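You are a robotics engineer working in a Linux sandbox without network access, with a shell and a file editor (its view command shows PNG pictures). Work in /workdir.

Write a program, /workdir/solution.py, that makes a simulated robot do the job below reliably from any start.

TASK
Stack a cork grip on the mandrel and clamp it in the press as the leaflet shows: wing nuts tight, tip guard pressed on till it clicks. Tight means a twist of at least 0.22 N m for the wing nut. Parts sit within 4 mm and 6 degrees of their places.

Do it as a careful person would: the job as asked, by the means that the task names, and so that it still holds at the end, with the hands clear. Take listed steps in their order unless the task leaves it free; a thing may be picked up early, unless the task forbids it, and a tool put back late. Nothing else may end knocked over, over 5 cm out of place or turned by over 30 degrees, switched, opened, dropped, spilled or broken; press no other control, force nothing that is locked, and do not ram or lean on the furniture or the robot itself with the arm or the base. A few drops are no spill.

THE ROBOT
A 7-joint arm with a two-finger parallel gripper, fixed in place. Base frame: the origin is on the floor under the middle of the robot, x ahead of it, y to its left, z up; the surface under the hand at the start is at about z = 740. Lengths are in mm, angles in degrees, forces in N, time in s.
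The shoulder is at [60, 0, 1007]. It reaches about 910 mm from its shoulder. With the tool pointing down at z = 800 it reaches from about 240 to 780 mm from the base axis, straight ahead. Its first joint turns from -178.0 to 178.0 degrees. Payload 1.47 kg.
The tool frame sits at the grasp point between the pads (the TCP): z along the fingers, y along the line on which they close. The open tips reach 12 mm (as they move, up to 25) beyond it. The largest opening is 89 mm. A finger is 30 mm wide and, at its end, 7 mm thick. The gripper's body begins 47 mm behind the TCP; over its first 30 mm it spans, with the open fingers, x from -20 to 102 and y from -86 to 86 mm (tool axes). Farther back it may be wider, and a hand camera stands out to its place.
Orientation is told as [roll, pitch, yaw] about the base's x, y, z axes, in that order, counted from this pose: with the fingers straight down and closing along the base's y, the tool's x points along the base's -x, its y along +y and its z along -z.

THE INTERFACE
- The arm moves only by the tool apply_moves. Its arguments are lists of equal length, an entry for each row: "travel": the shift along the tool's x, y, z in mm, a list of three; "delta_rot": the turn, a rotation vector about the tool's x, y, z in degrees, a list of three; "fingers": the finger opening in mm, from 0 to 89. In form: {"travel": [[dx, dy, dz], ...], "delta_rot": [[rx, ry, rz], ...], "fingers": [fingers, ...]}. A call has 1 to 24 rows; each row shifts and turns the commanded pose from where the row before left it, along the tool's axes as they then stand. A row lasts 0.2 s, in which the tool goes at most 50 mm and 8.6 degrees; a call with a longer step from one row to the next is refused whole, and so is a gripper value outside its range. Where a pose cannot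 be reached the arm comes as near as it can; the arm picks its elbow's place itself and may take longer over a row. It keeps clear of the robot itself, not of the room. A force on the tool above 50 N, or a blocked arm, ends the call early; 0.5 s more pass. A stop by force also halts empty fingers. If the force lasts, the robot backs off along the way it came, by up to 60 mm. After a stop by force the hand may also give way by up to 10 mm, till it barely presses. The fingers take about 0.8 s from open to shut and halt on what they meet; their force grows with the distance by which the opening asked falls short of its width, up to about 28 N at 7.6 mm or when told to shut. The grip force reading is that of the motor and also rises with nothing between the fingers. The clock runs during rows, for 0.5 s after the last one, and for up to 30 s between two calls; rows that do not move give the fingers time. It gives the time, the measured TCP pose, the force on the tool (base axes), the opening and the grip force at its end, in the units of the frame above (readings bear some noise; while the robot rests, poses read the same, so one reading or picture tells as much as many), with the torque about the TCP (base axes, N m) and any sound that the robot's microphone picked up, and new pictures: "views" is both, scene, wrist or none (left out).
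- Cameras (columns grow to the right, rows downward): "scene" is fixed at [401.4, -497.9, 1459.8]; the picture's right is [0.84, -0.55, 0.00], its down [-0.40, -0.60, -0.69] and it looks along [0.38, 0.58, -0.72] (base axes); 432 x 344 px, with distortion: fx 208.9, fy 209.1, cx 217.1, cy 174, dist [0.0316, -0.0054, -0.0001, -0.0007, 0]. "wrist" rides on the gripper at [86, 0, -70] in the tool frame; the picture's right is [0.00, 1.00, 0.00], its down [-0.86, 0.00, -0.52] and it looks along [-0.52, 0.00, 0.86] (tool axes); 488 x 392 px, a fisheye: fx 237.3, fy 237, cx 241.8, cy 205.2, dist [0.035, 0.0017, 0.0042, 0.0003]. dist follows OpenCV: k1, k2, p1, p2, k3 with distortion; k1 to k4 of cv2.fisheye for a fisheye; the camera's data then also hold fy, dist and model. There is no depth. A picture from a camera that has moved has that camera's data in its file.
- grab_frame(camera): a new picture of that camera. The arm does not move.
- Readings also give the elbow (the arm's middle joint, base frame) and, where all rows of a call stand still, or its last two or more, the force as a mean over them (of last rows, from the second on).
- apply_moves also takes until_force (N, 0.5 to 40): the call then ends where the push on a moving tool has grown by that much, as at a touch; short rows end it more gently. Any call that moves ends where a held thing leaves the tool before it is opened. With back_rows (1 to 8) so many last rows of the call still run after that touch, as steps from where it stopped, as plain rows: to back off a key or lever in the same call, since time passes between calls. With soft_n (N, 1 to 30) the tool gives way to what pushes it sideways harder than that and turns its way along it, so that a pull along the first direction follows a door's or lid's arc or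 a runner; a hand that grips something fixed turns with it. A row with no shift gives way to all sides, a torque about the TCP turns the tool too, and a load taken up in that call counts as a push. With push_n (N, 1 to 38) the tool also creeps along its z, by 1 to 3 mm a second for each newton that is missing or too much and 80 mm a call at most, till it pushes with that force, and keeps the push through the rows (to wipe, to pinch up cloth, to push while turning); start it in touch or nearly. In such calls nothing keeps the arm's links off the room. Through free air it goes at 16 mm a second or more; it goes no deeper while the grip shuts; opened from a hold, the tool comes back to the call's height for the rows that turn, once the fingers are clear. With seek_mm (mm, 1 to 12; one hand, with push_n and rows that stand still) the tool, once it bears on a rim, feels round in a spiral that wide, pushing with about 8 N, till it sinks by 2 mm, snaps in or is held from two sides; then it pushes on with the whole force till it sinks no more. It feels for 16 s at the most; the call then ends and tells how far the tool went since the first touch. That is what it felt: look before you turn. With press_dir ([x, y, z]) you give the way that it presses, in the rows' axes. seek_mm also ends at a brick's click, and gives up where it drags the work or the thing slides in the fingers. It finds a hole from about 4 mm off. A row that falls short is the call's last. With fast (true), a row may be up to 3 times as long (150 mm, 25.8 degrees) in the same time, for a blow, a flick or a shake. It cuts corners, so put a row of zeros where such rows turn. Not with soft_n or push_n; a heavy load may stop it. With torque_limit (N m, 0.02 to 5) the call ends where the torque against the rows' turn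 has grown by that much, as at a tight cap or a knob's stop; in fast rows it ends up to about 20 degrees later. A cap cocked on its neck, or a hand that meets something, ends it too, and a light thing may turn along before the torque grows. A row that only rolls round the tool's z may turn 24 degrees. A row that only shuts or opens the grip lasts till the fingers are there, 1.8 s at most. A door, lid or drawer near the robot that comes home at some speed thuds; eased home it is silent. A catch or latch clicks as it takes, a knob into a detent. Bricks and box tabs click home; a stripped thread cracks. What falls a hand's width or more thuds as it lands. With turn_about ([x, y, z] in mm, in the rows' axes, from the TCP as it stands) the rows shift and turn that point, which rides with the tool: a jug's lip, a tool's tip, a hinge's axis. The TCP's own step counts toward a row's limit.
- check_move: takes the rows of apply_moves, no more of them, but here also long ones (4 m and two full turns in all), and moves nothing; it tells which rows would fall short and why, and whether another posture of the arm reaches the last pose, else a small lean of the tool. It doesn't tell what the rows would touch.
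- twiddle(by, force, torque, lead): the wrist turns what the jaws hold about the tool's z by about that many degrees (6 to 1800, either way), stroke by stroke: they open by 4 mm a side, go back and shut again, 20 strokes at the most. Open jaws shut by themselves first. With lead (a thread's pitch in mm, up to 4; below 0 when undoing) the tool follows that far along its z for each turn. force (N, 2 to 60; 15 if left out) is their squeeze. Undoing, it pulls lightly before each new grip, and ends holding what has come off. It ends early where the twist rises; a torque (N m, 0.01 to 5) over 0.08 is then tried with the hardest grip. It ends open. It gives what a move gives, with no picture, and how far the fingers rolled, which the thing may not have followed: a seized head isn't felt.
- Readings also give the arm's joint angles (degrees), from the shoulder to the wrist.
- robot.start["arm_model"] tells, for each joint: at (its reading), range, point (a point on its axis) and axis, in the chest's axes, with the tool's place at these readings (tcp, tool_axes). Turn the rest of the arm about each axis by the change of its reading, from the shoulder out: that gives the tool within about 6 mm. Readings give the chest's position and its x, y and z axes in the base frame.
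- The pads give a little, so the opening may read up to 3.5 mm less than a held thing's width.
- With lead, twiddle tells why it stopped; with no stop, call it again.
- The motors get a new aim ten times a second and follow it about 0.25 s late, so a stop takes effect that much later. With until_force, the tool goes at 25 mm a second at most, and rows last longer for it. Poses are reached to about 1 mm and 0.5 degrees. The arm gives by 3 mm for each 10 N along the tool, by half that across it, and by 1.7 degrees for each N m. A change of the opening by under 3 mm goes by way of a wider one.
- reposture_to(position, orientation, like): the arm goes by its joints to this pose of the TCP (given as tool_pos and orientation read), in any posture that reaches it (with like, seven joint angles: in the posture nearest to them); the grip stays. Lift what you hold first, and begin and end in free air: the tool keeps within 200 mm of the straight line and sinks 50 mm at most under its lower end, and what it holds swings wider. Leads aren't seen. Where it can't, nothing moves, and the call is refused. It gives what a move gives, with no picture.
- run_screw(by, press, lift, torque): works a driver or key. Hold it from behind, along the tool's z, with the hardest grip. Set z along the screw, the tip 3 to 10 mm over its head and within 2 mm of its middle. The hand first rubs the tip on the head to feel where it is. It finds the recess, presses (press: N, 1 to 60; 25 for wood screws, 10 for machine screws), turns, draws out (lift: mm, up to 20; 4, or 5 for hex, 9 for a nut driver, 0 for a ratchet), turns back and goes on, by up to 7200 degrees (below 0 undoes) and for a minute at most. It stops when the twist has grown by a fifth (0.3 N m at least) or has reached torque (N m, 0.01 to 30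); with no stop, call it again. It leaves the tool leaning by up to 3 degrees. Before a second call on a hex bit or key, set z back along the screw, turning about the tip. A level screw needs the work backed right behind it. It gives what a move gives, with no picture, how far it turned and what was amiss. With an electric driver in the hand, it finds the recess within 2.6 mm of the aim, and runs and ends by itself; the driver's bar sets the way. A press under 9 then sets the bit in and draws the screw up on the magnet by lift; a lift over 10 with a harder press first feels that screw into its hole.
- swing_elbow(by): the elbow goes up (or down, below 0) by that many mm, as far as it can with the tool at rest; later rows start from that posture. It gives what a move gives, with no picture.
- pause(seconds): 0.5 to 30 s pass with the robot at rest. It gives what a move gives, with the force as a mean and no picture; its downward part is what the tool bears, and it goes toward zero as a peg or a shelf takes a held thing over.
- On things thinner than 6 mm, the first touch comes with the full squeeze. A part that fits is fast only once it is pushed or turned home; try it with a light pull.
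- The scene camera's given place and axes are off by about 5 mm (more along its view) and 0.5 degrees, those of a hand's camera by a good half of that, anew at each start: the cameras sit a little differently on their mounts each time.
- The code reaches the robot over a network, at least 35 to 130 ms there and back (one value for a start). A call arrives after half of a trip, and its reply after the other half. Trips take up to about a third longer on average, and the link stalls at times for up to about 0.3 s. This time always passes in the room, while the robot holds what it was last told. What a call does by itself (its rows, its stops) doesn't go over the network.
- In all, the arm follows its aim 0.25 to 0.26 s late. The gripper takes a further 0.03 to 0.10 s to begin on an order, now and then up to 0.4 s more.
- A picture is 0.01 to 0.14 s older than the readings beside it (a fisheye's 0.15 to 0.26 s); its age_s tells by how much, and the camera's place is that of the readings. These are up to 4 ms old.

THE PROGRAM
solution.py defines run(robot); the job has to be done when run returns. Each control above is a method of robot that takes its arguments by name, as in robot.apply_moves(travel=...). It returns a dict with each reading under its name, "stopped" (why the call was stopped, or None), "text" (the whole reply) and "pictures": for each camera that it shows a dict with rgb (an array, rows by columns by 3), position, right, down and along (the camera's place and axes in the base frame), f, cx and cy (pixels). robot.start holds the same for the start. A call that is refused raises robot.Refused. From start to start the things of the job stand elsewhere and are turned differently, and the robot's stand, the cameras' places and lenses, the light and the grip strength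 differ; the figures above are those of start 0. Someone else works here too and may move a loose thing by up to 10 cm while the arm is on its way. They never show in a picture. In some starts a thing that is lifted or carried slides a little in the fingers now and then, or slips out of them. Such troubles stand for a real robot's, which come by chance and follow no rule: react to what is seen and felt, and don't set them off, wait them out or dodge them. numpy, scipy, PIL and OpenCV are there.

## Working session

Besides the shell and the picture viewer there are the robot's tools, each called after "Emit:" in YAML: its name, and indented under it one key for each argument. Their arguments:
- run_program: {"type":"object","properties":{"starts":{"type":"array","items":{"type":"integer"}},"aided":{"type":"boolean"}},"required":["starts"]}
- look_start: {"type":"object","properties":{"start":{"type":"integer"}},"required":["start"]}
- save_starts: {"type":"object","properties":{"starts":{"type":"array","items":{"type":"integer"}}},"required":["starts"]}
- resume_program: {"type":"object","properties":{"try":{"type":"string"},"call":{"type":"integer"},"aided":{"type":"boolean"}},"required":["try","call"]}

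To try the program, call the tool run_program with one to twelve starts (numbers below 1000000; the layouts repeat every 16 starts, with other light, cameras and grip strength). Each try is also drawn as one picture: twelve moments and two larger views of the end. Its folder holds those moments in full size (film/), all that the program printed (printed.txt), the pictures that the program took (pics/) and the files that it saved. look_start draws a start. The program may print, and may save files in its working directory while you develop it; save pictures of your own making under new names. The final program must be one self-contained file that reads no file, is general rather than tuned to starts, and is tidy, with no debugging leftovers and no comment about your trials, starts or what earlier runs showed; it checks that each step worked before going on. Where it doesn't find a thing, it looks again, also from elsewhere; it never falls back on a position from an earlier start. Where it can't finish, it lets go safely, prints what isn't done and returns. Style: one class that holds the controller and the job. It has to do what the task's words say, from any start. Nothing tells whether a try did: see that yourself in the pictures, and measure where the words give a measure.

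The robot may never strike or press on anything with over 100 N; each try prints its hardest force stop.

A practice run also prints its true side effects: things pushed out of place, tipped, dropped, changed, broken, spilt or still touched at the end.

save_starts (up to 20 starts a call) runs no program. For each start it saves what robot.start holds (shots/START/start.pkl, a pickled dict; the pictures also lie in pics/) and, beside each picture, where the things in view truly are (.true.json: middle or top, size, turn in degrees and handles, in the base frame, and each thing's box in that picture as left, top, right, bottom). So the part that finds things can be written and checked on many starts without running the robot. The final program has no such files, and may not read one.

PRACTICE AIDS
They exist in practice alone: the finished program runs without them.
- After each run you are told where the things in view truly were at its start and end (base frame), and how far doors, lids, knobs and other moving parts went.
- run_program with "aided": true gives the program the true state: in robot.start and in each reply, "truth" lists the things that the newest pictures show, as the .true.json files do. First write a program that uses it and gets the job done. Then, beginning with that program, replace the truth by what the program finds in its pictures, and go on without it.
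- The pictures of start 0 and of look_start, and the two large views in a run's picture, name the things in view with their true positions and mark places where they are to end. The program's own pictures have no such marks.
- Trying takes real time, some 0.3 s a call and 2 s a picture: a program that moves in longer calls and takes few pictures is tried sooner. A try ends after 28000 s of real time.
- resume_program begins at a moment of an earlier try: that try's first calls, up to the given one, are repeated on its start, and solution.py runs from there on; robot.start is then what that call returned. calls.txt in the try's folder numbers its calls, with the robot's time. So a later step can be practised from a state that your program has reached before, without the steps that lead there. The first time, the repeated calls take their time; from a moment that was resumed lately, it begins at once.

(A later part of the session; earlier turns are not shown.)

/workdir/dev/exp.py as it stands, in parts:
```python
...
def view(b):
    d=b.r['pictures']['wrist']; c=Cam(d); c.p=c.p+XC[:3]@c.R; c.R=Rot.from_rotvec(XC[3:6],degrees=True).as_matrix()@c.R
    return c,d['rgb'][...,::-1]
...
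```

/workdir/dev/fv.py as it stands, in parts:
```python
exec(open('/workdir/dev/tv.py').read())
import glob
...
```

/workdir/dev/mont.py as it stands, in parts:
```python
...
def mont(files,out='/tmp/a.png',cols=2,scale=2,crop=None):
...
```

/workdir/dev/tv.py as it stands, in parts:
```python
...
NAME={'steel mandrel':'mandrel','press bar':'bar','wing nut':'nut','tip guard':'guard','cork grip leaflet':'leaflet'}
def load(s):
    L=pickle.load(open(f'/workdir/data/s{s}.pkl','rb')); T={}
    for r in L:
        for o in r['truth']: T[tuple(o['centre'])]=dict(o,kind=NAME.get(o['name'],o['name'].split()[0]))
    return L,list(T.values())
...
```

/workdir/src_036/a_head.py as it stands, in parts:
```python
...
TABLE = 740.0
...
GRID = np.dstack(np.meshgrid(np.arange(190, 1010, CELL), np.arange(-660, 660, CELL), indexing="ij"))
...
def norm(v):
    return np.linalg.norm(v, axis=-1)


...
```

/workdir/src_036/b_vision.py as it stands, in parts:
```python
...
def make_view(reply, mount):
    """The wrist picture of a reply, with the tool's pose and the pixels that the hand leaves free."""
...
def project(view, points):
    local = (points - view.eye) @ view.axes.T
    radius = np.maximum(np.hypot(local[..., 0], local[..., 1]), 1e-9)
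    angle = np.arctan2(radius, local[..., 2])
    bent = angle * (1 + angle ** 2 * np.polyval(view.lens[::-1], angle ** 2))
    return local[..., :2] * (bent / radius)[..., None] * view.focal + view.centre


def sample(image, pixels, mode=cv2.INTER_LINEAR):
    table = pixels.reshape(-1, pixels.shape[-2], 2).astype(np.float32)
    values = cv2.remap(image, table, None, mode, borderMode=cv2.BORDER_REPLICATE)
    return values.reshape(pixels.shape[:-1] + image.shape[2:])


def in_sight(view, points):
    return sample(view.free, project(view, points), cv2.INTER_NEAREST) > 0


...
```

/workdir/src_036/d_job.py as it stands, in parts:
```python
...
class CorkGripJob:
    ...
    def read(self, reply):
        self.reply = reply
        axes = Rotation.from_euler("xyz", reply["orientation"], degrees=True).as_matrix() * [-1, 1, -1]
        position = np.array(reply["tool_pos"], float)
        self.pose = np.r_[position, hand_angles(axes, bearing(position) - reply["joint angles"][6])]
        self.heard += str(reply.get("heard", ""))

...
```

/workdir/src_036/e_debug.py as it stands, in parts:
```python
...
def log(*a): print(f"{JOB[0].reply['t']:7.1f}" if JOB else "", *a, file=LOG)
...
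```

Emit:
run_program:
  starts: [0,1,2,3,6,8,10,13]
  aided: true

```text
start 0: the program ran to its end; ended at 390 s after 176 calls; force stops 0; side effects: none; picture: runs/037_start0/film.png
truly, at the start (base frame, mm): steel mandrel middle [731.0, 198.0, 851.0], turned 90.0 degrees; black cork ring middle [664.0, 267.0, 746.0], turned -89.0 degrees; red cork ring middle [643.0, -374.0, 746.0], turned -79.0 degrees; plain cork ring middle [766.0, 159.0, 746.0], turned 92.0 degrees; plain cork ring middle [497.0, 28.0, 746.0], turned -106.0 degrees; long cork ring middle [689.0, 83.0, 753.0], turned 4.0 degrees; green cork ring middle [721.0, -28.0, 746.0], turned 134.0 degrees; long cork ring middle [444.0, -3.0, 753.0], turned -173.0 degrees; plain cork ring middle [606.0, 233.0, 746.0], turned -105.0 degrees; red cork ring middle [418.0, -94.0, 746.0], turned -139.0 degrees; black cork ring middle [676.0, 349.0, 746.0], turned 50.0 degrees; press bar middle [521.0, -184.0, 747.0], turned 12.0 degrees; wing nut middle [508.0, 160.0, 750.0], turned 52.0 degrees; wing nut middle [730.0, -289.0, 750.0], turned 12.0 degrees; tip guard middle [306.0, -232.0, 749.0], turned 137.0 degrees
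truly, at the end (base frame, mm): steel mandrel middle [660.0, -83.0, 751.0], turned -41.0 degrees; black cork ring middle [664.0, 267.0, 746.0], turned -89.0 degrees; red cork ring middle [643.0, -374.0, 746.0], turned -79.0 degrees; plain cork ring middle [766.0, 159.0, 746.0], turned 92.0 degrees; plain cork ring middle [497.0, 28.0, 746.0], turned -106.0 degrees; long cork ring middle [687.0, 77.0, 753.0], turned -1.0 degrees; green cork ring middle [726.0, -33.0, 746.0], turned 130.0 degrees; long cork ring middle [547.0, -27.0, 756.0], turned -180.0 degrees; plain cork ring middle [606.0, 233.0, 746.0], turned -105.0 degrees; red cork ring middle [418.0, -94.0, 746.0], turned -139.0 degrees; black cork ring middle [676.0, 349.0, 746.0], turned 50.0 degrees; press bar middle [521.0, -184.0, 747.0], turned 12.0 degrees; wing nut middle [506.0, 159.0, 750.0], turned 51.0 degrees; wing nut middle [698.0, -119.0, 746.0], turned -135.0 degrees; tip guard middle [391.0, -143.0, 748.0], turned 174.0 degrees
mandrel [660.0, -83.0, 751.0] 86 -41.0; long [687.0, 77.0, 753.0] 0 -1.0; long [547.0, -27.0, 756.0] 90 -180.0; nut [506.0, 159.0, 750.0] 0 51.0; nut [698.0, -119.0, 746.0] 120 -135.0; guard [391.0, -143.0, 748.0] 90 174.0;

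start 1: the program crashed; ended at 79 s after 28 calls; force stops 0; side effects: none; picture: runs/037_start1/film.png
truly, at the start (base frame, mm): steel mandrel middle [731.0, 148.0, 851.0], turned 90.0 degrees; black cork ring middle [673.0, 46.0, 746.0], turned -20.0 degrees; red cork ring middle [771.0, -81.0, 746.0], turned 28.0 degrees; plain cork ring middle [437.0, 50.0, 746.0], turned -160.0 degrees; plain cork ring middle [502.0, -278.0, 746.0], turned -83.0 degrees; long cork ring middle [868.0, 154.0, 753.0], turned 62.0 degrees; green cork ring middle [819.0, -23.0, 746.0], turned -91.0 degrees; long cork ring middle [785.0, 76.0, 753.0], turned 74.0 degrees; plain cork ring middle [585.0, 145.0, 746.0], turned 39.0 degrees; red cork ring middle [709.0, -41.0, 746.0], turned 157.0 degrees; black cork ring middle [723.0, 275.0, 746.0], turned -174.0 degrees; press bar middle [703.0, -263.0, 747.0], turned 88.0 degrees; wing nut middle [490.0, 220.0, 750.0], turned -59.0 degrees; wing nut middle [444.0, -299.0, 750.0], turned 2.0 degrees; tip guard middle [493.0, -75.0, 749.0], turned -137.0 degrees
truly, at the end (base frame, mm): steel mandrel middle [731.0, 148.0, 851.0], turned 90.0 degrees; black cork ring middle [673.0, 46.0, 746.0], turned -20.0 degrees; red cork ring middle [771.0, -81.0, 746.0], turned 28.0 degrees; plain cork ring middle [437.0, 50.0, 746.0], turned -160.0 degrees; plain cork ring middle [502.0, -278.0, 746.0], turned -83.0 degrees; long cork ring middle [868.0, 154.0, 753.0], turned 62.0 degrees; green cork ring middle [819.0, -23.0, 746.0], turned -91.0 degrees; long cork ring middle [785.0, 76.0, 753.0], turned 74.0 degrees; plain cork ring middle [585.0, 145.0, 746.0], turned 39.0 degrees; red cork ring middle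 [709.0, -41.0, 746.0], turned 157.0 degrees; black cork ring middle [723.0, 275.0, 746.0], turned -174.0 degrees; press bar middle [703.0, -263.0, 747.0], turned 88.0 degrees; wing nut middle [490.0, 220.0, 750.0], turned -59.0 degrees; wing nut middle [444.0, -299.0, 750.0], turned 2.0 degrees; tip guard middle [493.0, -75.0, 749.0], turned -137.0 degrees
Traceback (most recent call last):
  File "solution.py", line 1277, in run
    p = [p for p in j.parts if p.kind == k][0]; out['close'].append((k, p.place, close_looks(j, p.place)))
                                                                                 ~~~~~~~~~~~^^^^^^^^^^^^
  File "solution.py", line 1271, in close_looks
    self.travel(aloft(pose), opening=70); self.look(pose); break
    ~~~~~~~~~~~^^^^^^^^^^^^^^^^^^^^^^^^^
  File "solution.py", line 699, in travel
    self.move(*poses, **options)
    ~~~~~~~~~^^^^^^^^^^^^^^^^^^^
  File "solution.py", line 671, in move
    return self.send(rows.round(4), path[-1], trust=0.8 if far else 0.3, **options)
           ~~~~~~~~~^^^^^^^^^^^^^^^^^^^^^^^^^^^^^^^^^^^^^^^^^^^^^^^^^^^^^^^^^^^^^^^
  File "solution.py", line 1256, in send
    return _send2(self, rows, goal, **k)
  File "solution.py", line 1215, in send
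    try: return _send(self, rows, goal, **k)
                ~~~~~^^^^^^^^^^^^^^^^^^^^^^^
  File "solution.py", line 654, in send
    raise RuntimeError("a pose was out of reach")
RuntimeError: a pose was out of reach

start 2: the program ran to its end; ended at 457 s after 188 calls; force stops 0; side effects: none; picture: runs/037_start2/film.png
truly, at the start (base frame, mm): steel mandrel middle [731.0, 198.0, 851.0], turned 90.0 degrees; black cork ring middle [747.0, 101.0, 746.0], turned 75.0 degrees; red cork ring middle [376.0, -105.0, 746.0], turned -171.0 degrees; plain cork ring middle [525.0, 330.0, 746.0], turned 45.0 degrees; plain cork ring middle [512.0, 42.0, 746.0], turned -4.0 degrees; long cork ring middle [679.0, 277.0, 753.0], turned 138.0 degrees; green cork ring middle [585.0, -264.0, 746.0], turned 114.0 degrees; long cork ring middle [628.0, 471.0, 753.0], turned 173.0 degrees; plain cork ring middle [505.0, 267.0, 746.0], turned 72.0 degrees; red cork ring middle [392.0, -389.0, 746.0], turned -162.0 degrees; black cork ring middle [804.0, 4.0, 746.0], turned 63.0 degrees; press bar middle [714.0, -277.0, 747.0], turned 100.0 degrees; wing nut middle [619.0, 377.0, 750.0], turned -55.0 degrees; wing nut middle [643.0, -109.0, 750.0], turned 37.0 degrees; tip guard middle [466.0, -3.0, 749.0], turned -47.0 degrees
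truly, at the end (base frame, mm): steel mandrel middle [675.0, -84.0, 743.0], turned 117.0 degrees; black cork ring middle [747.0, 101.0, 746.0], turned 75.0 degrees; red cork ring middle [376.0, -105.0, 746.0], turned -171.0 degrees; plain cork ring middle [523.0, 336.0, 746.0], turned 48.0 degrees; plain cork ring middle [512.0, 42.0, 746.0], turned -4.0 degrees; long cork ring middle [547.0, 368.0, 756.0], turned 133.0 degrees; green cork ring middle [585.0, -264.0, 746.0], turned 114.0 degrees; long cork ring middle [491.0, 281.0, 753.0], turned 112.0 degrees; plain cork ring middle [473.0, 255.0, 746.0], turned 91.0 degrees; red cork ring middle [392.0, -389.0, 746.0], turned -162.0 degrees; black cork ring middle [804.0, 4.0, 746.0], turned 63.0 degrees; press bar middle [714.0, -277.0, 747.0], turned 100.0 degrees; wing nut middle [525.0, 313.0, 746.0], turned 11.0 degrees; wing nut middle [643.0, -113.0, 750.0], turned 6.0 degrees; tip guard middle [481.0, 2.0, 748.0], turned -76.0 degrees
mandrel [675.0, -84.0, 743.0] 90 117.0; long [547.0, 368.0, 756.0] 90 133.0; long [491.0, 281.0, 753.0] 180 112.0; nut [525.0, 313.0, 746.0] 120 11.0; nut [643.0, -113.0, 750.0] 0 6.0; guard [481.0, 2.0, 748.0] 90 -76.0;

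start 3: the program ran to its end; ended at 431 s after 186 calls; force stops 0; side effects: none; picture: runs/037_start3/film.png
truly, at the start (base frame, mm): steel mandrel middle [781.0, 148.0, 851.0], turned 90.0 degrees; black cork ring middle [844.0, 255.0, 746.0], turned 0.0 degrees; red cork ring middle [517.0, -130.0, 746.0], turned 170.0 degrees; plain cork ring middle [448.0, -56.0, 746.0], turned -133.0 degrees; plain cork ring middle [702.0, -201.0, 746.0], turned 58.0 degrees; long cork ring middle [681.0, 159.0, 753.0], turned 120.0 degrees; green cork ring middle [761.0, -62.0, 746.0], turned 94.0 degrees; long cork ring middle [525.0, 82.0, 753.0], turned 136.0 degrees; plain cork ring middle [580.0, 304.0, 746.0], turned -163.0 degrees; red cork ring middle [629.0, -283.0, 746.0], turned 15.0 degrees; press bar middle [683.0, -405.0, 747.0], turned 87.0 degrees; wing nut middle [559.0, -13.0, 750.0], turned 158.0 degrees; wing nut middle [485.0, -302.0, 750.0], turned -104.0 degrees; tip guard middle [628.0, -330.0, 749.0], turned 11.0 degrees
truly, at the end (base frame, mm): steel mandrel middle [733.0, -60.0, 743.0], turned 0.0 degrees; red cork ring middle [517.0, -130.0, 746.0], turned 170.0 degrees; plain cork ring middle [448.0, -56.0, 746.0], turned -133.0 degrees; plain cork ring middle [702.0, -201.0, 746.0], turned 58.0 degrees; long cork ring middle [545.0, 40.0, 756.0], turned -120.0 degrees; green cork ring middle [761.0, -62.0, 746.0], turned 94.0 degrees; long cork ring middle [525.0, 83.0, 753.0], turned 144.0 degrees; plain cork ring middle [580.0, 304.0, 746.0], turned -163.0 degrees; red cork ring middle [629.0, -283.0, 746.0], turned 15.0 degrees; press bar middle [683.0, -405.0, 747.0], turned 87.0 degrees; wing nut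 middle [497.0, 9.0, 750.0], turned 146.0 degrees; wing nut middle [511.0, -254.0, 750.0], turned -89.0 degrees; tip guard middle [622.0, -331.0, 749.0], turned 11.0 degrees; cork grip leaflet middle [899.0, -371.0, 873.0], turned -92.0 degrees
mandrel [733.0, -60.0, 743.0] 90 0.0; long [545.0, 40.0, 756.0] 90 -120.0; long [525.0, 83.0, 753.0] 0 144.0; nut [497.0, 9.0, 750.0] 0 146.0; nut [511.0, -254.0, 750.0] 0 -89.0; guard [622.0, -331.0, 749.0] 0 11.0;

start 6: the program ran to its end; ended at 409 s after 175 calls; force stops 0; side effects: none; picture: runs/037_start6/film.png
truly, at the start (base frame, mm): steel mandrel middle [731.0, 198.0, 851.0], turned 90.0 degrees; black cork ring middle [779.0, 76.0, 746.0], turned 164.0 degrees; red cork ring middle [418.0, 28.0, 746.0], turned -140.0 degrees; plain cork ring middle [529.0, -41.0, 746.0], turned 139.0 degrees; plain cork ring middle [482.0, 19.0, 746.0], turned 24.0 degrees; long cork ring middle [328.0, 239.0, 753.0], turned 63.0 degrees; green cork ring middle [635.0, -399.0, 746.0], turned 61.0 degrees; long cork ring middle [680.0, 351.0, 753.0], turned -70.0 degrees; plain cork ring middle [418.0, 159.0, 746.0], turned 41.0 degrees; red cork ring middle [703.0, -166.0, 746.0], turned -170.0 degrees; black cork ring middle [718.0, 106.0, 746.0], turned -94.0 degrees; press bar middle [433.0, -272.0, 747.0], turned 110.0 degrees; wing nut middle [564.0, 365.0, 750.0], turned 174.0 degrees; wing nut middle [688.0, -8.0, 750.0], turned 20.0 degrees; tip guard middle [534.0, -316.0, 749.0], turned -23.0 degrees
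truly, at the end (base frame, mm): steel mandrel middle [687.0, -22.0, 743.0], turned 0.0 degrees; black cork ring middle [779.0, 76.0, 746.0], turned 164.0 degrees; red cork ring middle [418.0, 28.0, 746.0], turned -140.0 degrees; plain cork ring middle [529.0, -41.0, 746.0], turned 139.0 degrees; plain cork ring middle [482.0, 19.0, 746.0], turned 24.0 degrees; long cork ring middle [529.0, 103.0, 756.0], turned 117.0 degrees; green cork ring middle [635.0, -399.0, 746.0], turned 61.0 degrees; long cork ring middle [655.0, 398.0, 753.0], turned 84.0 degrees; plain cork ring middle [418.0, 159.0, 746.0], turned 41.0 degrees; red cork ring middle [703.0, -166.0, 746.0], turned -170.0 degrees; black cork ring middle [718.0, 106.0, 746.0], turned -94.0 degrees; press bar middle [433.0, -272.0, 747.0], turned 110.0 degrees; wing nut middle [560.0, 369.0, 750.0], turned 173.0 degrees; wing nut middle [699.0, -9.0, 753.0], turned 89.0 degrees; tip guard middle [530.0, -318.0, 749.0], turned -3.0 degrees; cork grip leaflet middle [881.0, -322.0, 873.0], turned -95.0 degrees
mandrel [687.0, -22.0, 743.0] 90 0.0; long [529.0, 103.0, 756.0] 90 117.0; long [655.0, 398.0, 753.0] 180 84.0; a pose was out of reach
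nut [560.0, 369.0, 750.0] 0 173.0; nut [699.0, -9.0, 753.0] 36 89.0; guard [530.0, -318.0, 749.0] 0 -3.0;

start 8: the program crashed; ended at 50 s after 15 calls; force stops 0; side effects: none; picture: runs/037_start8/film.png
truly, at the start (base frame, mm): steel mandrel middle [731.0, 198.0, 851.0], turned 90.0 degrees; black cork ring middle [562.0, 269.0, 746.0], turned 78.0 degrees; red cork ring middle [615.0, -367.0, 746.0], turned -162.0 degrees; plain cork ring middle [628.0, 293.0, 746.0], turned -74.0 degrees; plain cork ring middle [528.0, 59.0, 746.0], turned 166.0 degrees; long cork ring middle [512.0, -42.0, 753.0], turned -8.0 degrees; green cork ring middle [594.0, -245.0, 746.0], turned -55.0 degrees; long cork ring middle [650.0, 180.0, 753.0], turned 2.0 degrees; plain cork ring middle [764.0, 309.0, 746.0], turned -79.0 degrees; red cork ring middle [654.0, -243.0, 746.0], turned 149.0 degrees; black cork ring middle [540.0, 176.0, 746.0], turned -147.0 degrees; press bar middle [527.0, -301.0, 747.0], turned 92.0 degrees; wing nut middle [861.0, 36.0, 750.0], turned -154.0 degrees; wing nut middle [445.0, -195.0, 750.0], turned -142.0 degrees; tip guard middle [665.0, -331.0, 749.0], turned 94.0 degrees
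truly, at the end (base frame, mm): steel mandrel middle [731.0, 198.0, 851.0], turned 90.0 degrees; black cork ring middle [562.0, 269.0, 746.0], turned 78.0 degrees; red cork ring middle [615.0, -367.0, 746.0], turned -162.0 degrees; plain cork ring middle [628.0, 293.0, 746.0], turned -74.0 degrees; plain cork ring middle [528.0, 59.0, 746.0], turned 166.0 degrees; long cork ring middle [512.0, -42.0, 753.0], turned -8.0 degrees; green cork ring middle [594.0, -245.0, 746.0], turned -55.0 degrees; long cork ring middle [650.0, 180.0, 753.0], turned 2.0 degrees; plain cork ring middle [764.0, 309.0, 746.0], turned -79.0 degrees; red cork ring middle [654.0, -243.0, 746.0], turned 149.0 degrees; black cork ring middle [540.0, 176.0, 746.0], turned -147.0 degrees; press bar middle [527.0, -301.0, 747.0], turned 92.0 degrees; wing nut middle [445.0, -195.0, 750.0], turned -142.0 degrees; tip guard middle [665.0, -331.0, 749.0], turned 94.0 degrees; cork grip leaflet middle [917.0, -238.0, 873.0], turned -90.0 degrees; mailer leaflet middle [1141.0, -120.0, 873.0], turned 90.0 degrees
Traceback (most recent call last):
  File "solution.py", line 1277, in run
    p = [p for p in j.parts if p.kind == k][0]; out['close'].append((k, p.place, close_looks(j, p.place)))
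                                                                                 ~~~~~~~~~~~^^^^^^^^^^^^
  File "solution.py", line 1271, in close_looks
    self.travel(aloft(pose), opening=70); self.look(pose); break
    ~~~~~~~~~~~^^^^^^^^^^^^^^^^^^^^^^^^^
  File "solution.py", line 699, in travel
    self.move(*poses, **options)
    ~~~~~~~~~^^^^^^^^^^^^^^^^^^^
  File "solution.py", line 671, in move
    return self.send(rows.round(4), path[-1], trust=0.8 if far else 0.3, **options)
           ~~~~~~~~~^^^^^^^^^^^^^^^^^^^^^^^^^^^^^^^^^^^^^^^^^^^^^^^^^^^^^^^^^^^^^^^
  File "solution.py", line 1256, in send
    return _send2(self, rows, goal, **k)
  File "solution.py", line 1215, in send
    try: return _send(self, rows, goal, **k)
                ~~~~~^^^^^^^^^^^^^^^^^^^^^^^
  File "solution.py", line 654, in send
    raise RuntimeError("a pose was out of reach")
RuntimeError: a pose was out of reach

start 10: the program ran to its end; ended at 397 s after 173 calls; force stops 0; side effects: none; picture: runs/037_start10/film.png
truly, at the start (base frame, mm): steel mandrel middle [731.0, 48.0, 851.0], turned 90.0 degrees; black cork ring middle [806.0, -77.0, 746.0], turned -10.0 degrees; red cork ring middle [663.0, -153.0, 746.0], turned 91.0 degrees; plain cork ring middle [804.0, 260.0, 746.0], turned 67.0 degrees; plain cork ring middle [754.0, -202.0, 746.0], turned 75.0 degrees; long cork ring middle [745.0, -32.0, 753.0], turned 55.0 degrees; green cork ring middle [400.0, -40.0, 746.0], turned 164.0 degrees; long cork ring middle [515.0, 16.0, 753.0], turned 2.0 degrees; plain cork ring middle [505.0, 116.0, 746.0], turned 156.0 degrees; red cork ring middle [471.0, -407.0, 746.0], turned 71.0 degrees; black cork ring middle [483.0, -86.0, 746.0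], turned 140.0 degrees; press bar middle [431.0, -235.0, 747.0], turned -7.0 degrees; wing nut middle [591.0, 210.0, 750.0], turned -35.0 degrees; wing nut middle [578.0, -314.0, 750.0], turned 44.0 degrees; tip guard middle [504.0, -455.0, 749.0], turned -49.0 degrees
truly, at the end (base frame, mm): steel mandrel middle [665.0, -218.0, 743.0], turned -43.0 degrees; black cork ring middle [806.0, -77.0, 746.0], turned -10.0 degrees; red cork ring middle [669.0, -155.0, 746.0], turned 86.0 degrees; plain cork ring middle [804.0, 260.0, 746.0], turned 67.0 degrees; plain cork ring middle [754.0, -202.0, 746.0], turned 75.0 degrees; long cork ring middle [669.0, -72.0, 753.0], turned 51.0 degrees; green cork ring middle [400.0, -40.0, 746.0], turned 164.0 degrees; long cork ring middle [539.0, -86.0, 756.0], turned -9.0 degrees; plain cork ring middle [505.0, 116.0, 746.0], turned 156.0 degrees; red cork ring middle [471.0, -407.0, 746.0], turned 71.0 degrees; black cork ring middle [483.0, -86.0, 746.0], turned 140.0 degrees; press bar middle [431.0, -235.0, 747.0], turned -7.0 degrees; wing nut middle [584.0, 97.0, 750.0], turned -24.0 degrees; wing nut middle [582.0, -195.0, 775.0], turned 16.0 degrees; tip guard middle [524.0, -460.0, 748.0], turned -111.0 degrees; cork grip leaflet middle [881.0, -473.0, 873.0], turned -85.0 degrees
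mandrel [665.0, -218.0, 743.0] 90 -43.0; long [669.0, -72.0, 753.0] 0 51.0; long [539.0, -86.0, 756.0] 90 -9.0; nut [584.0, 97.0, 750.0] 0 -24.0; nut [582.0, -195.0, 775.0] 0 16.0; guard [524.0, -460.0, 748.0] 90 -111.0;

start 13: the program crashed; ended at 48 s after 15 calls; force stops 0; side effects: none; picture: runs/037_start13/film.png
truly, at the start (base frame, mm): steel mandrel middle [731.0, 48.0, 851.0], turned 90.0 degrees; black cork ring middle [529.0, -43.0, 746.0], turned 5.0 degrees; red cork ring middle [441.0, -410.0, 746.0], turned -82.0 degrees; plain cork ring middle [693.0, -82.0, 746.0], turned -29.0 degrees; plain cork ring middle [455.0, -475.0, 746.0], turned -75.0 degrees; long cork ring middle [774.0, 194.0, 753.0], turned 81.0 degrees; green cork ring middle [453.0, -281.0, 746.0], turned -174.0 degrees; long cork ring middle [712.0, 219.0, 753.0], turned -135.0 degrees; plain cork ring middle [462.0, 229.0, 746.0], turned -157.0 degrees; red cork ring middle [722.0, -178.0, 746.0], turned -47.0 degrees; black cork ring middle [662.0, 42.0, 746.0], turned 47.0 degrees; press bar middle [588.0, -312.0, 747.0], turned 7.0 degrees; wing nut middle [885.0, 66.0, 750.0], turned -65.0 degrees; wing nut middle [511.0, -422.0, 750.0], turned -74.0 degrees; tip guard middle [668.0, -390.0, 749.0], turned -111.0 degrees
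truly, at the end (base frame, mm): steel mandrel middle [731.0, 48.0, 851.0], turned 90.0 degrees; black cork ring middle [529.0, -43.0, 746.0], turned 5.0 degrees; red cork ring middle [441.0, -410.0, 746.0], turned -82.0 degrees; plain cork ring middle [693.0, -82.0, 746.0], turned -29.0 degrees; plain cork ring middle [455.0, -475.0, 746.0], turned -75.0 degrees; long cork ring middle [774.0, 194.0, 753.0], turned 81.0 degrees; green cork ring middle [453.0, -281.0, 746.0], turned -174.0 degrees; long cork ring middle [712.0, 219.0, 753.0], turned -135.0 degrees; plain cork ring middle [462.0, 229.0, 746.0], turned -157.0 degrees; red cork ring middle [722.0, -178.0, 746.0], turned -47.0 degrees; black cork ring middle [662.0, 42.0, 746.0], turned 47.0 degrees; press bar middle [588.0, -312.0, 747.0], turned 7.0 degrees; wing nut middle [511.0, -422.0, 750.0], turned -74.0 degrees; tip guard middle [668.0, -390.0, 749.0], turned -111.0 degrees; cork grip leaflet middle [912.0, -438.0, 873.0], turned -90.0 degrees
Traceback (most recent call last):
  File "solution.py", line 1277, in run
    p = [p for p in j.parts if p.kind == k][0]; out['close'].append((k, p.place, close_looks(j, p.place)))
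                                                                                 ~~~~~~~~~~~^^^^^^^^^^^^
  File "solution.py", line 1271, in close_looks
    self.travel(aloft(pose), opening=70); self.look(pose); break
    ~~~~~~~~~~~^^^^^^^^^^^^^^^^^^^^^^^^^
  File "solution.py", line 699, in travel
    self.move(*poses, **options)
    ~~~~~~~~~^^^^^^^^^^^^^^^^^^^
  File "solution.py", line 671, in move
    return self.send(rows.round(4), path[-1], trust=0.8 if far else 0.3, **options)
           ~~~~~~~~~^^^^^^^^^^^^^^^^^^^^^^^^^^^^^^^^^^^^^^^^^^^^^^^^^^^^^^^^^^^^^^^
  File "solution.py", line 1256, in send
    return _send2(self, rows, goal, **k)
  File "solution.py", line 1215, in send
    try: return _send(self, rows, goal, **k)
                ~~~~~^^^^^^^^^^^^^^^^^^^^^^^
  File "solution.py", line 654, in send
    raise RuntimeError("a pose was out of reach")
RuntimeError: a pose was out of reach
```

```bash
cd /workdir && for s in 1 8 13; do tail -2 runs/037_start$s/log.txt | cut -c1-330; done; grep -a -B1 reach runs/037_start6/log.txt | cut -c1-330 | head -4; python3 - <<'P'
import pickle
d=pickle.load(open('/workdir/shots/0/start.pkl','rb'))['arm_model']
print(d['range'])
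P
cat > dev/fall.py <<'P'
exec(open('/workdir/dev/tv.py').read())
import glob
class U(pickle.Unpickler): pass
def fall(f):
    D=pickle.load(open(f,'rb')); D['V']=[make_view(r,D['mount']) for r in D['survey']]
    T={}
    for r in D['survey']:
        for o in r['truth']:
            if not any(norm(np.subtract(o['centre'],c))<6 for c in T): T[tuple(o['centre'])]=dict(o,kind=NAME.get(o['name'],o['name'].split()[0]))
    D['T']=list(T.values()); D['C']=[]
    for k,p,R in D['close']:
        tr=[o for r in R for o in r['truth'] if NAME.get(o['name'],o['name'].split()[0])==k]
        if tr: D['C'].append((k,min(tr,key=lambda o:norm(np.array(o['centre'][:2])-p[:2])),[make_view(r,D['mount']) for r in R]))
    return D
def crop(v,p,size=26,k=3,gain=1.3):
    m=project(v,np.array(p,float)); w=cv2.getRectSubPix(np.ascontiguousarray(v.rgb[...,::-1]).astype(np.uint8),(2*size+1,2*size+1),(float(np.clip(m[0],0,487)),float(np.clip(m[1],0,391))))
    return cv2.resize(cv2.convertScaleAbs(w,alpha=gain),None,fx=k,fy=k,interpolation=cv2.INTER_CUBIC)
P
python3 - <<'P'
exec(open('/workdir/dev/fall.py').read())
ims=[]
for f in sorted(glob.glob('/workdir/runs/037_*/fall.pkl')):
    for k,o,V in fall(f)['C']:
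        if k in('guard','nut','long') and o['tilt']>10 and len(ims)<48 and (k!='long' or 'start0' in f or 'start2' in f):
            print(f[-16:],k,o['centre'],o['tilt'],len(V)); ims+=[crop(v,o['centre'],34 if k!='guard' else 22,2.3 if k!='guard' else 3.5) for v in V]+[np.zeros((9,9,3),np.uint8)]*(4-len(V))
mont(ims,cols=8,scale=1)
P
```

```text
   78.0       send 6 [ 719.4   49.7 1009.9 -129.4   -0.2   -0.1] err [-0.2  0.4 -0.1  0.  -0.2  0.1] F [-0.1, 0.4, -0.5] Tz -0.03 gap 70.2 j [27, 56, -63]   
   79.2       send 13 [ 726.4   50.2 1010.7 -114.7    2.2    0. ] err [-45.9  -3.8   0.7 -75.2 -12.8   0. ] F [1.2, -0.2, 0.1] Tz 0.03 gap 70.2 j [15, 62, -57]    row 3 (row 3: the arm is stretched; short by 4.0 mm and 6.0 
   48.2       send 6 [ 847.9   35.4 1014.2  -22.4   30.1    0. ] err [ 0.5 -2.9  4.2  0.   0.   0.1] F [-0.4, 1.0, 0.3] Tz 0.01 gap 70.2 j [13, 52, -18]   
   50.4       send 19 [ 770.6  -92.6 1013.9  -70.    19.6   -0. ] err [139.9 244.7   3.9  91.5  19.6  -0. ] F [0.5, -0.3, 0.6] Tz -0.01 gap 70.2 j [4, 60, -24]    row 7 (row 7: the arm is stretched; short by 10.0 mm and 4.0
   47.3       send 6 [ 609.2 -379.3 1010.6 -165.1   -0.1    0.3] err [ 2.3 -3.5  0.6 -0.   0.1  0.1] F [0.2, -0.2, -1.3] Tz 0.01 gap 70.1 j [-20, 51, -38]   
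   48.4       send 13 [ 611.4 -381.4 1009.5 -154.9    1.6   -0.1] err [-40.9  22.6  -0.5 -79.6 -13.4  -0.1] F [-0.6, 0.1, 0.5] Tz 0.02 gap 70.1 j [-26, 58, -35]    row 2 (row 2: the arm is stretched; short by 4.0 mm and 3.0 
[[-175.0, 175.0], [-116.0, 118.0], [-175.0, 175.0], [-3.0, 181.0], [-175.0, 175.0], [-95.0, 178.0], [-175.0, 175.0]]
_start0/fall.pkl long [547.0, -27.0, 756.0] 90 4
_start0/fall.pkl nut [698.0, -119.0, 746.0] 120 4
_start0/fall.pkl guard [391.0, -143.0, 748.0] 90 4
start10/fall.pkl guard [524.0, -460.0, 748.0] 90 4
_start2/fall.pkl long [547.0, 368.0, 756.0] 90 4
_start2/fall.pkl long [491.0, 281.0, 753.0] 180 4
_start2/fall.pkl nut [525.0, 313.0, 746.0] 120 4
_start2/fall.pkl guard [481.0, 2.0, 748.0] 90 4
_start6/fall.pkl nut [699.0, -9.0, 753.0] 36 4
```

View /tmp/a.png

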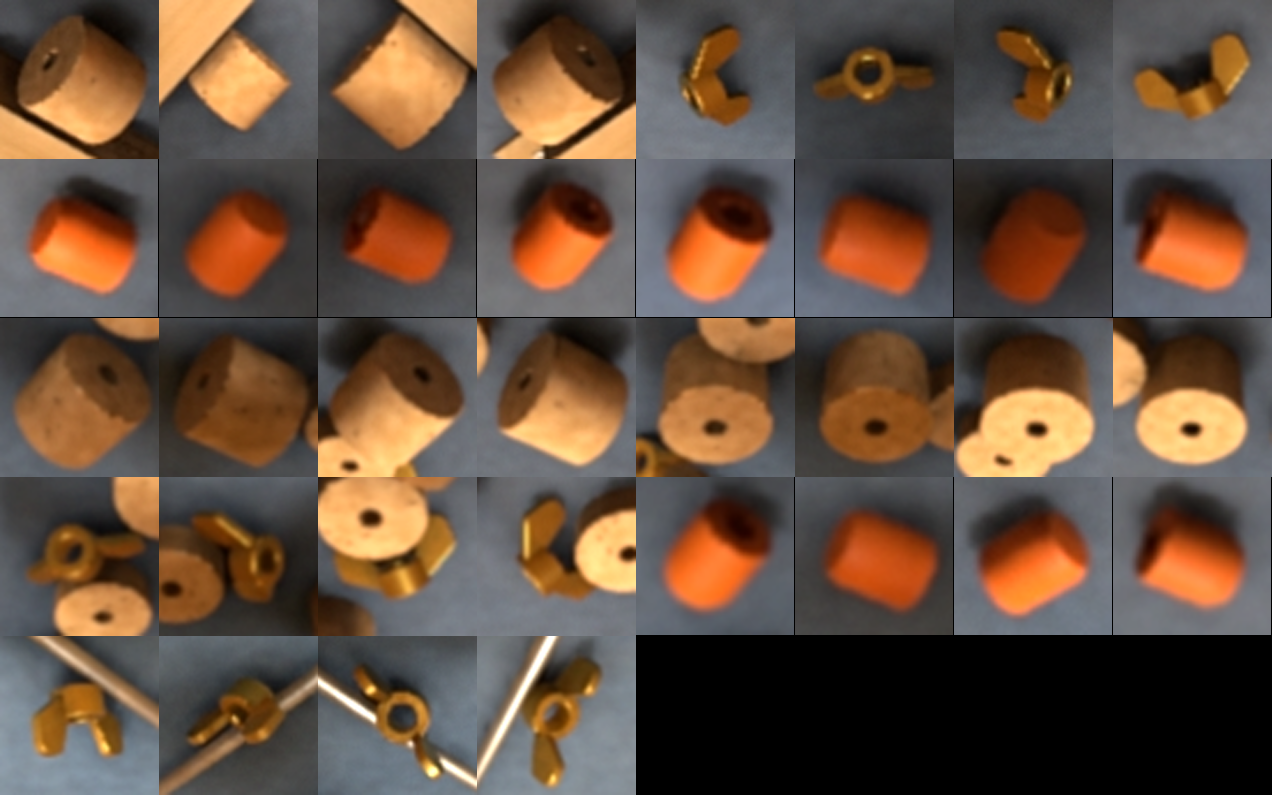

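```bash
cd /workdir && cat > dev/rod.py <<'P'
exec(open('/workdir/dev/fall.py').read())
def thin_map(views):
    ridges = [cv2.morphologyEx(view.log[..., 0], cv2.MORPH_TOPHAT, np.ones((9, 9))) for view in views]
    layers = []
    for height in (3, 8, 14, 21, 29):
        points = np.dstack([GRID, np.full(GRID.shape[:2], TABLE + height)])
        seen = np.array([np.where(in_sight(view, points) & (view.eye[2] - points[..., 2] > 0.6 * norm(points - view.eye)), sample(ridge, project(view, points)), 9) for view, ridge in zip(views, ridges)])
        count = (seen < 9).sum(0)
        layers.append(np.take_along_axis(np.sort(seen, 0), ((count - 1).clip(0) // 3)[None], 0)[0] * (count > 1))
    return np.array(layers)
if __name__=='__main__':
  ims=[]
  for f in sorted(glob.glob('/workdir/runs/037_*/fall.pkl')):
    D=fall(f); t=time.time(); M=thin_map(D['V']); print(f[-16:],time.time()-t,[o for o in D['T'] if o['kind']=='mandrel'])
    ims.append(cv2.cvtColor(np.clip(M.max(0)*400,0,255).astype(np.uint8)[100:380,110:530],cv2.COLOR_GRAY2BGR))
  mont(ims,cols=3,scale=1)
P
python3 dev/rod.py
```

```text
_start0/fall.pkl 2.164323568344116 [{'name': 'steel mandrel', 'centre': [660.0, -83.0, 751.0], 'size': [6.0, 6.0, 212.0], 'yaw': -41.0, 'tilt': 86, 'foot_top_z': [739.0, 762.0], 'kind': 'mandrel'}]
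start10/fall.pkl 1.9477276802062988 [{'name': 'steel mandrel', 'centre': [665.0, -218.0, 743.0], 'size': [6.0, 6.0, 212.0], 'yaw': -43.0, 'tilt': 90, 'foot_top_z': [739.0, 747.0], 'kind': 'mandrel'}]
_start2/fall.pkl 1.9303910732269287 [{'name': 'steel mandrel', 'centre': [675.0, -84.0, 743.0], 'size': [6.0, 6.0, 212.0], 'yaw': 117.0, 'tilt': 90, 'foot_top_z': [739.0, 746.0], 'kind': 'mandrel'}]
_start3/fall.pkl 1.9775123596191406 [{'name': 'steel mandrel', 'centre': [733.0, -60.0, 743.0], 'size': [6.0, 6.0, 212.0], 'yaw': 0.0, 'tilt': 90, 'foot_top_z': [739.0, 747.0], 'kind': 'mandrel'}]
_start6/fall.pkl 1.9111754894256592 [{'name': 'steel mandrel', 'centre': [687.0, -22.0, 743.0], 'size': [6.0, 6.0, 212.0], 'yaw': 0.0, 'tilt': 90, 'foot_top_z': [739.0, 747.0], 'kind': 'mandrel'}]
```

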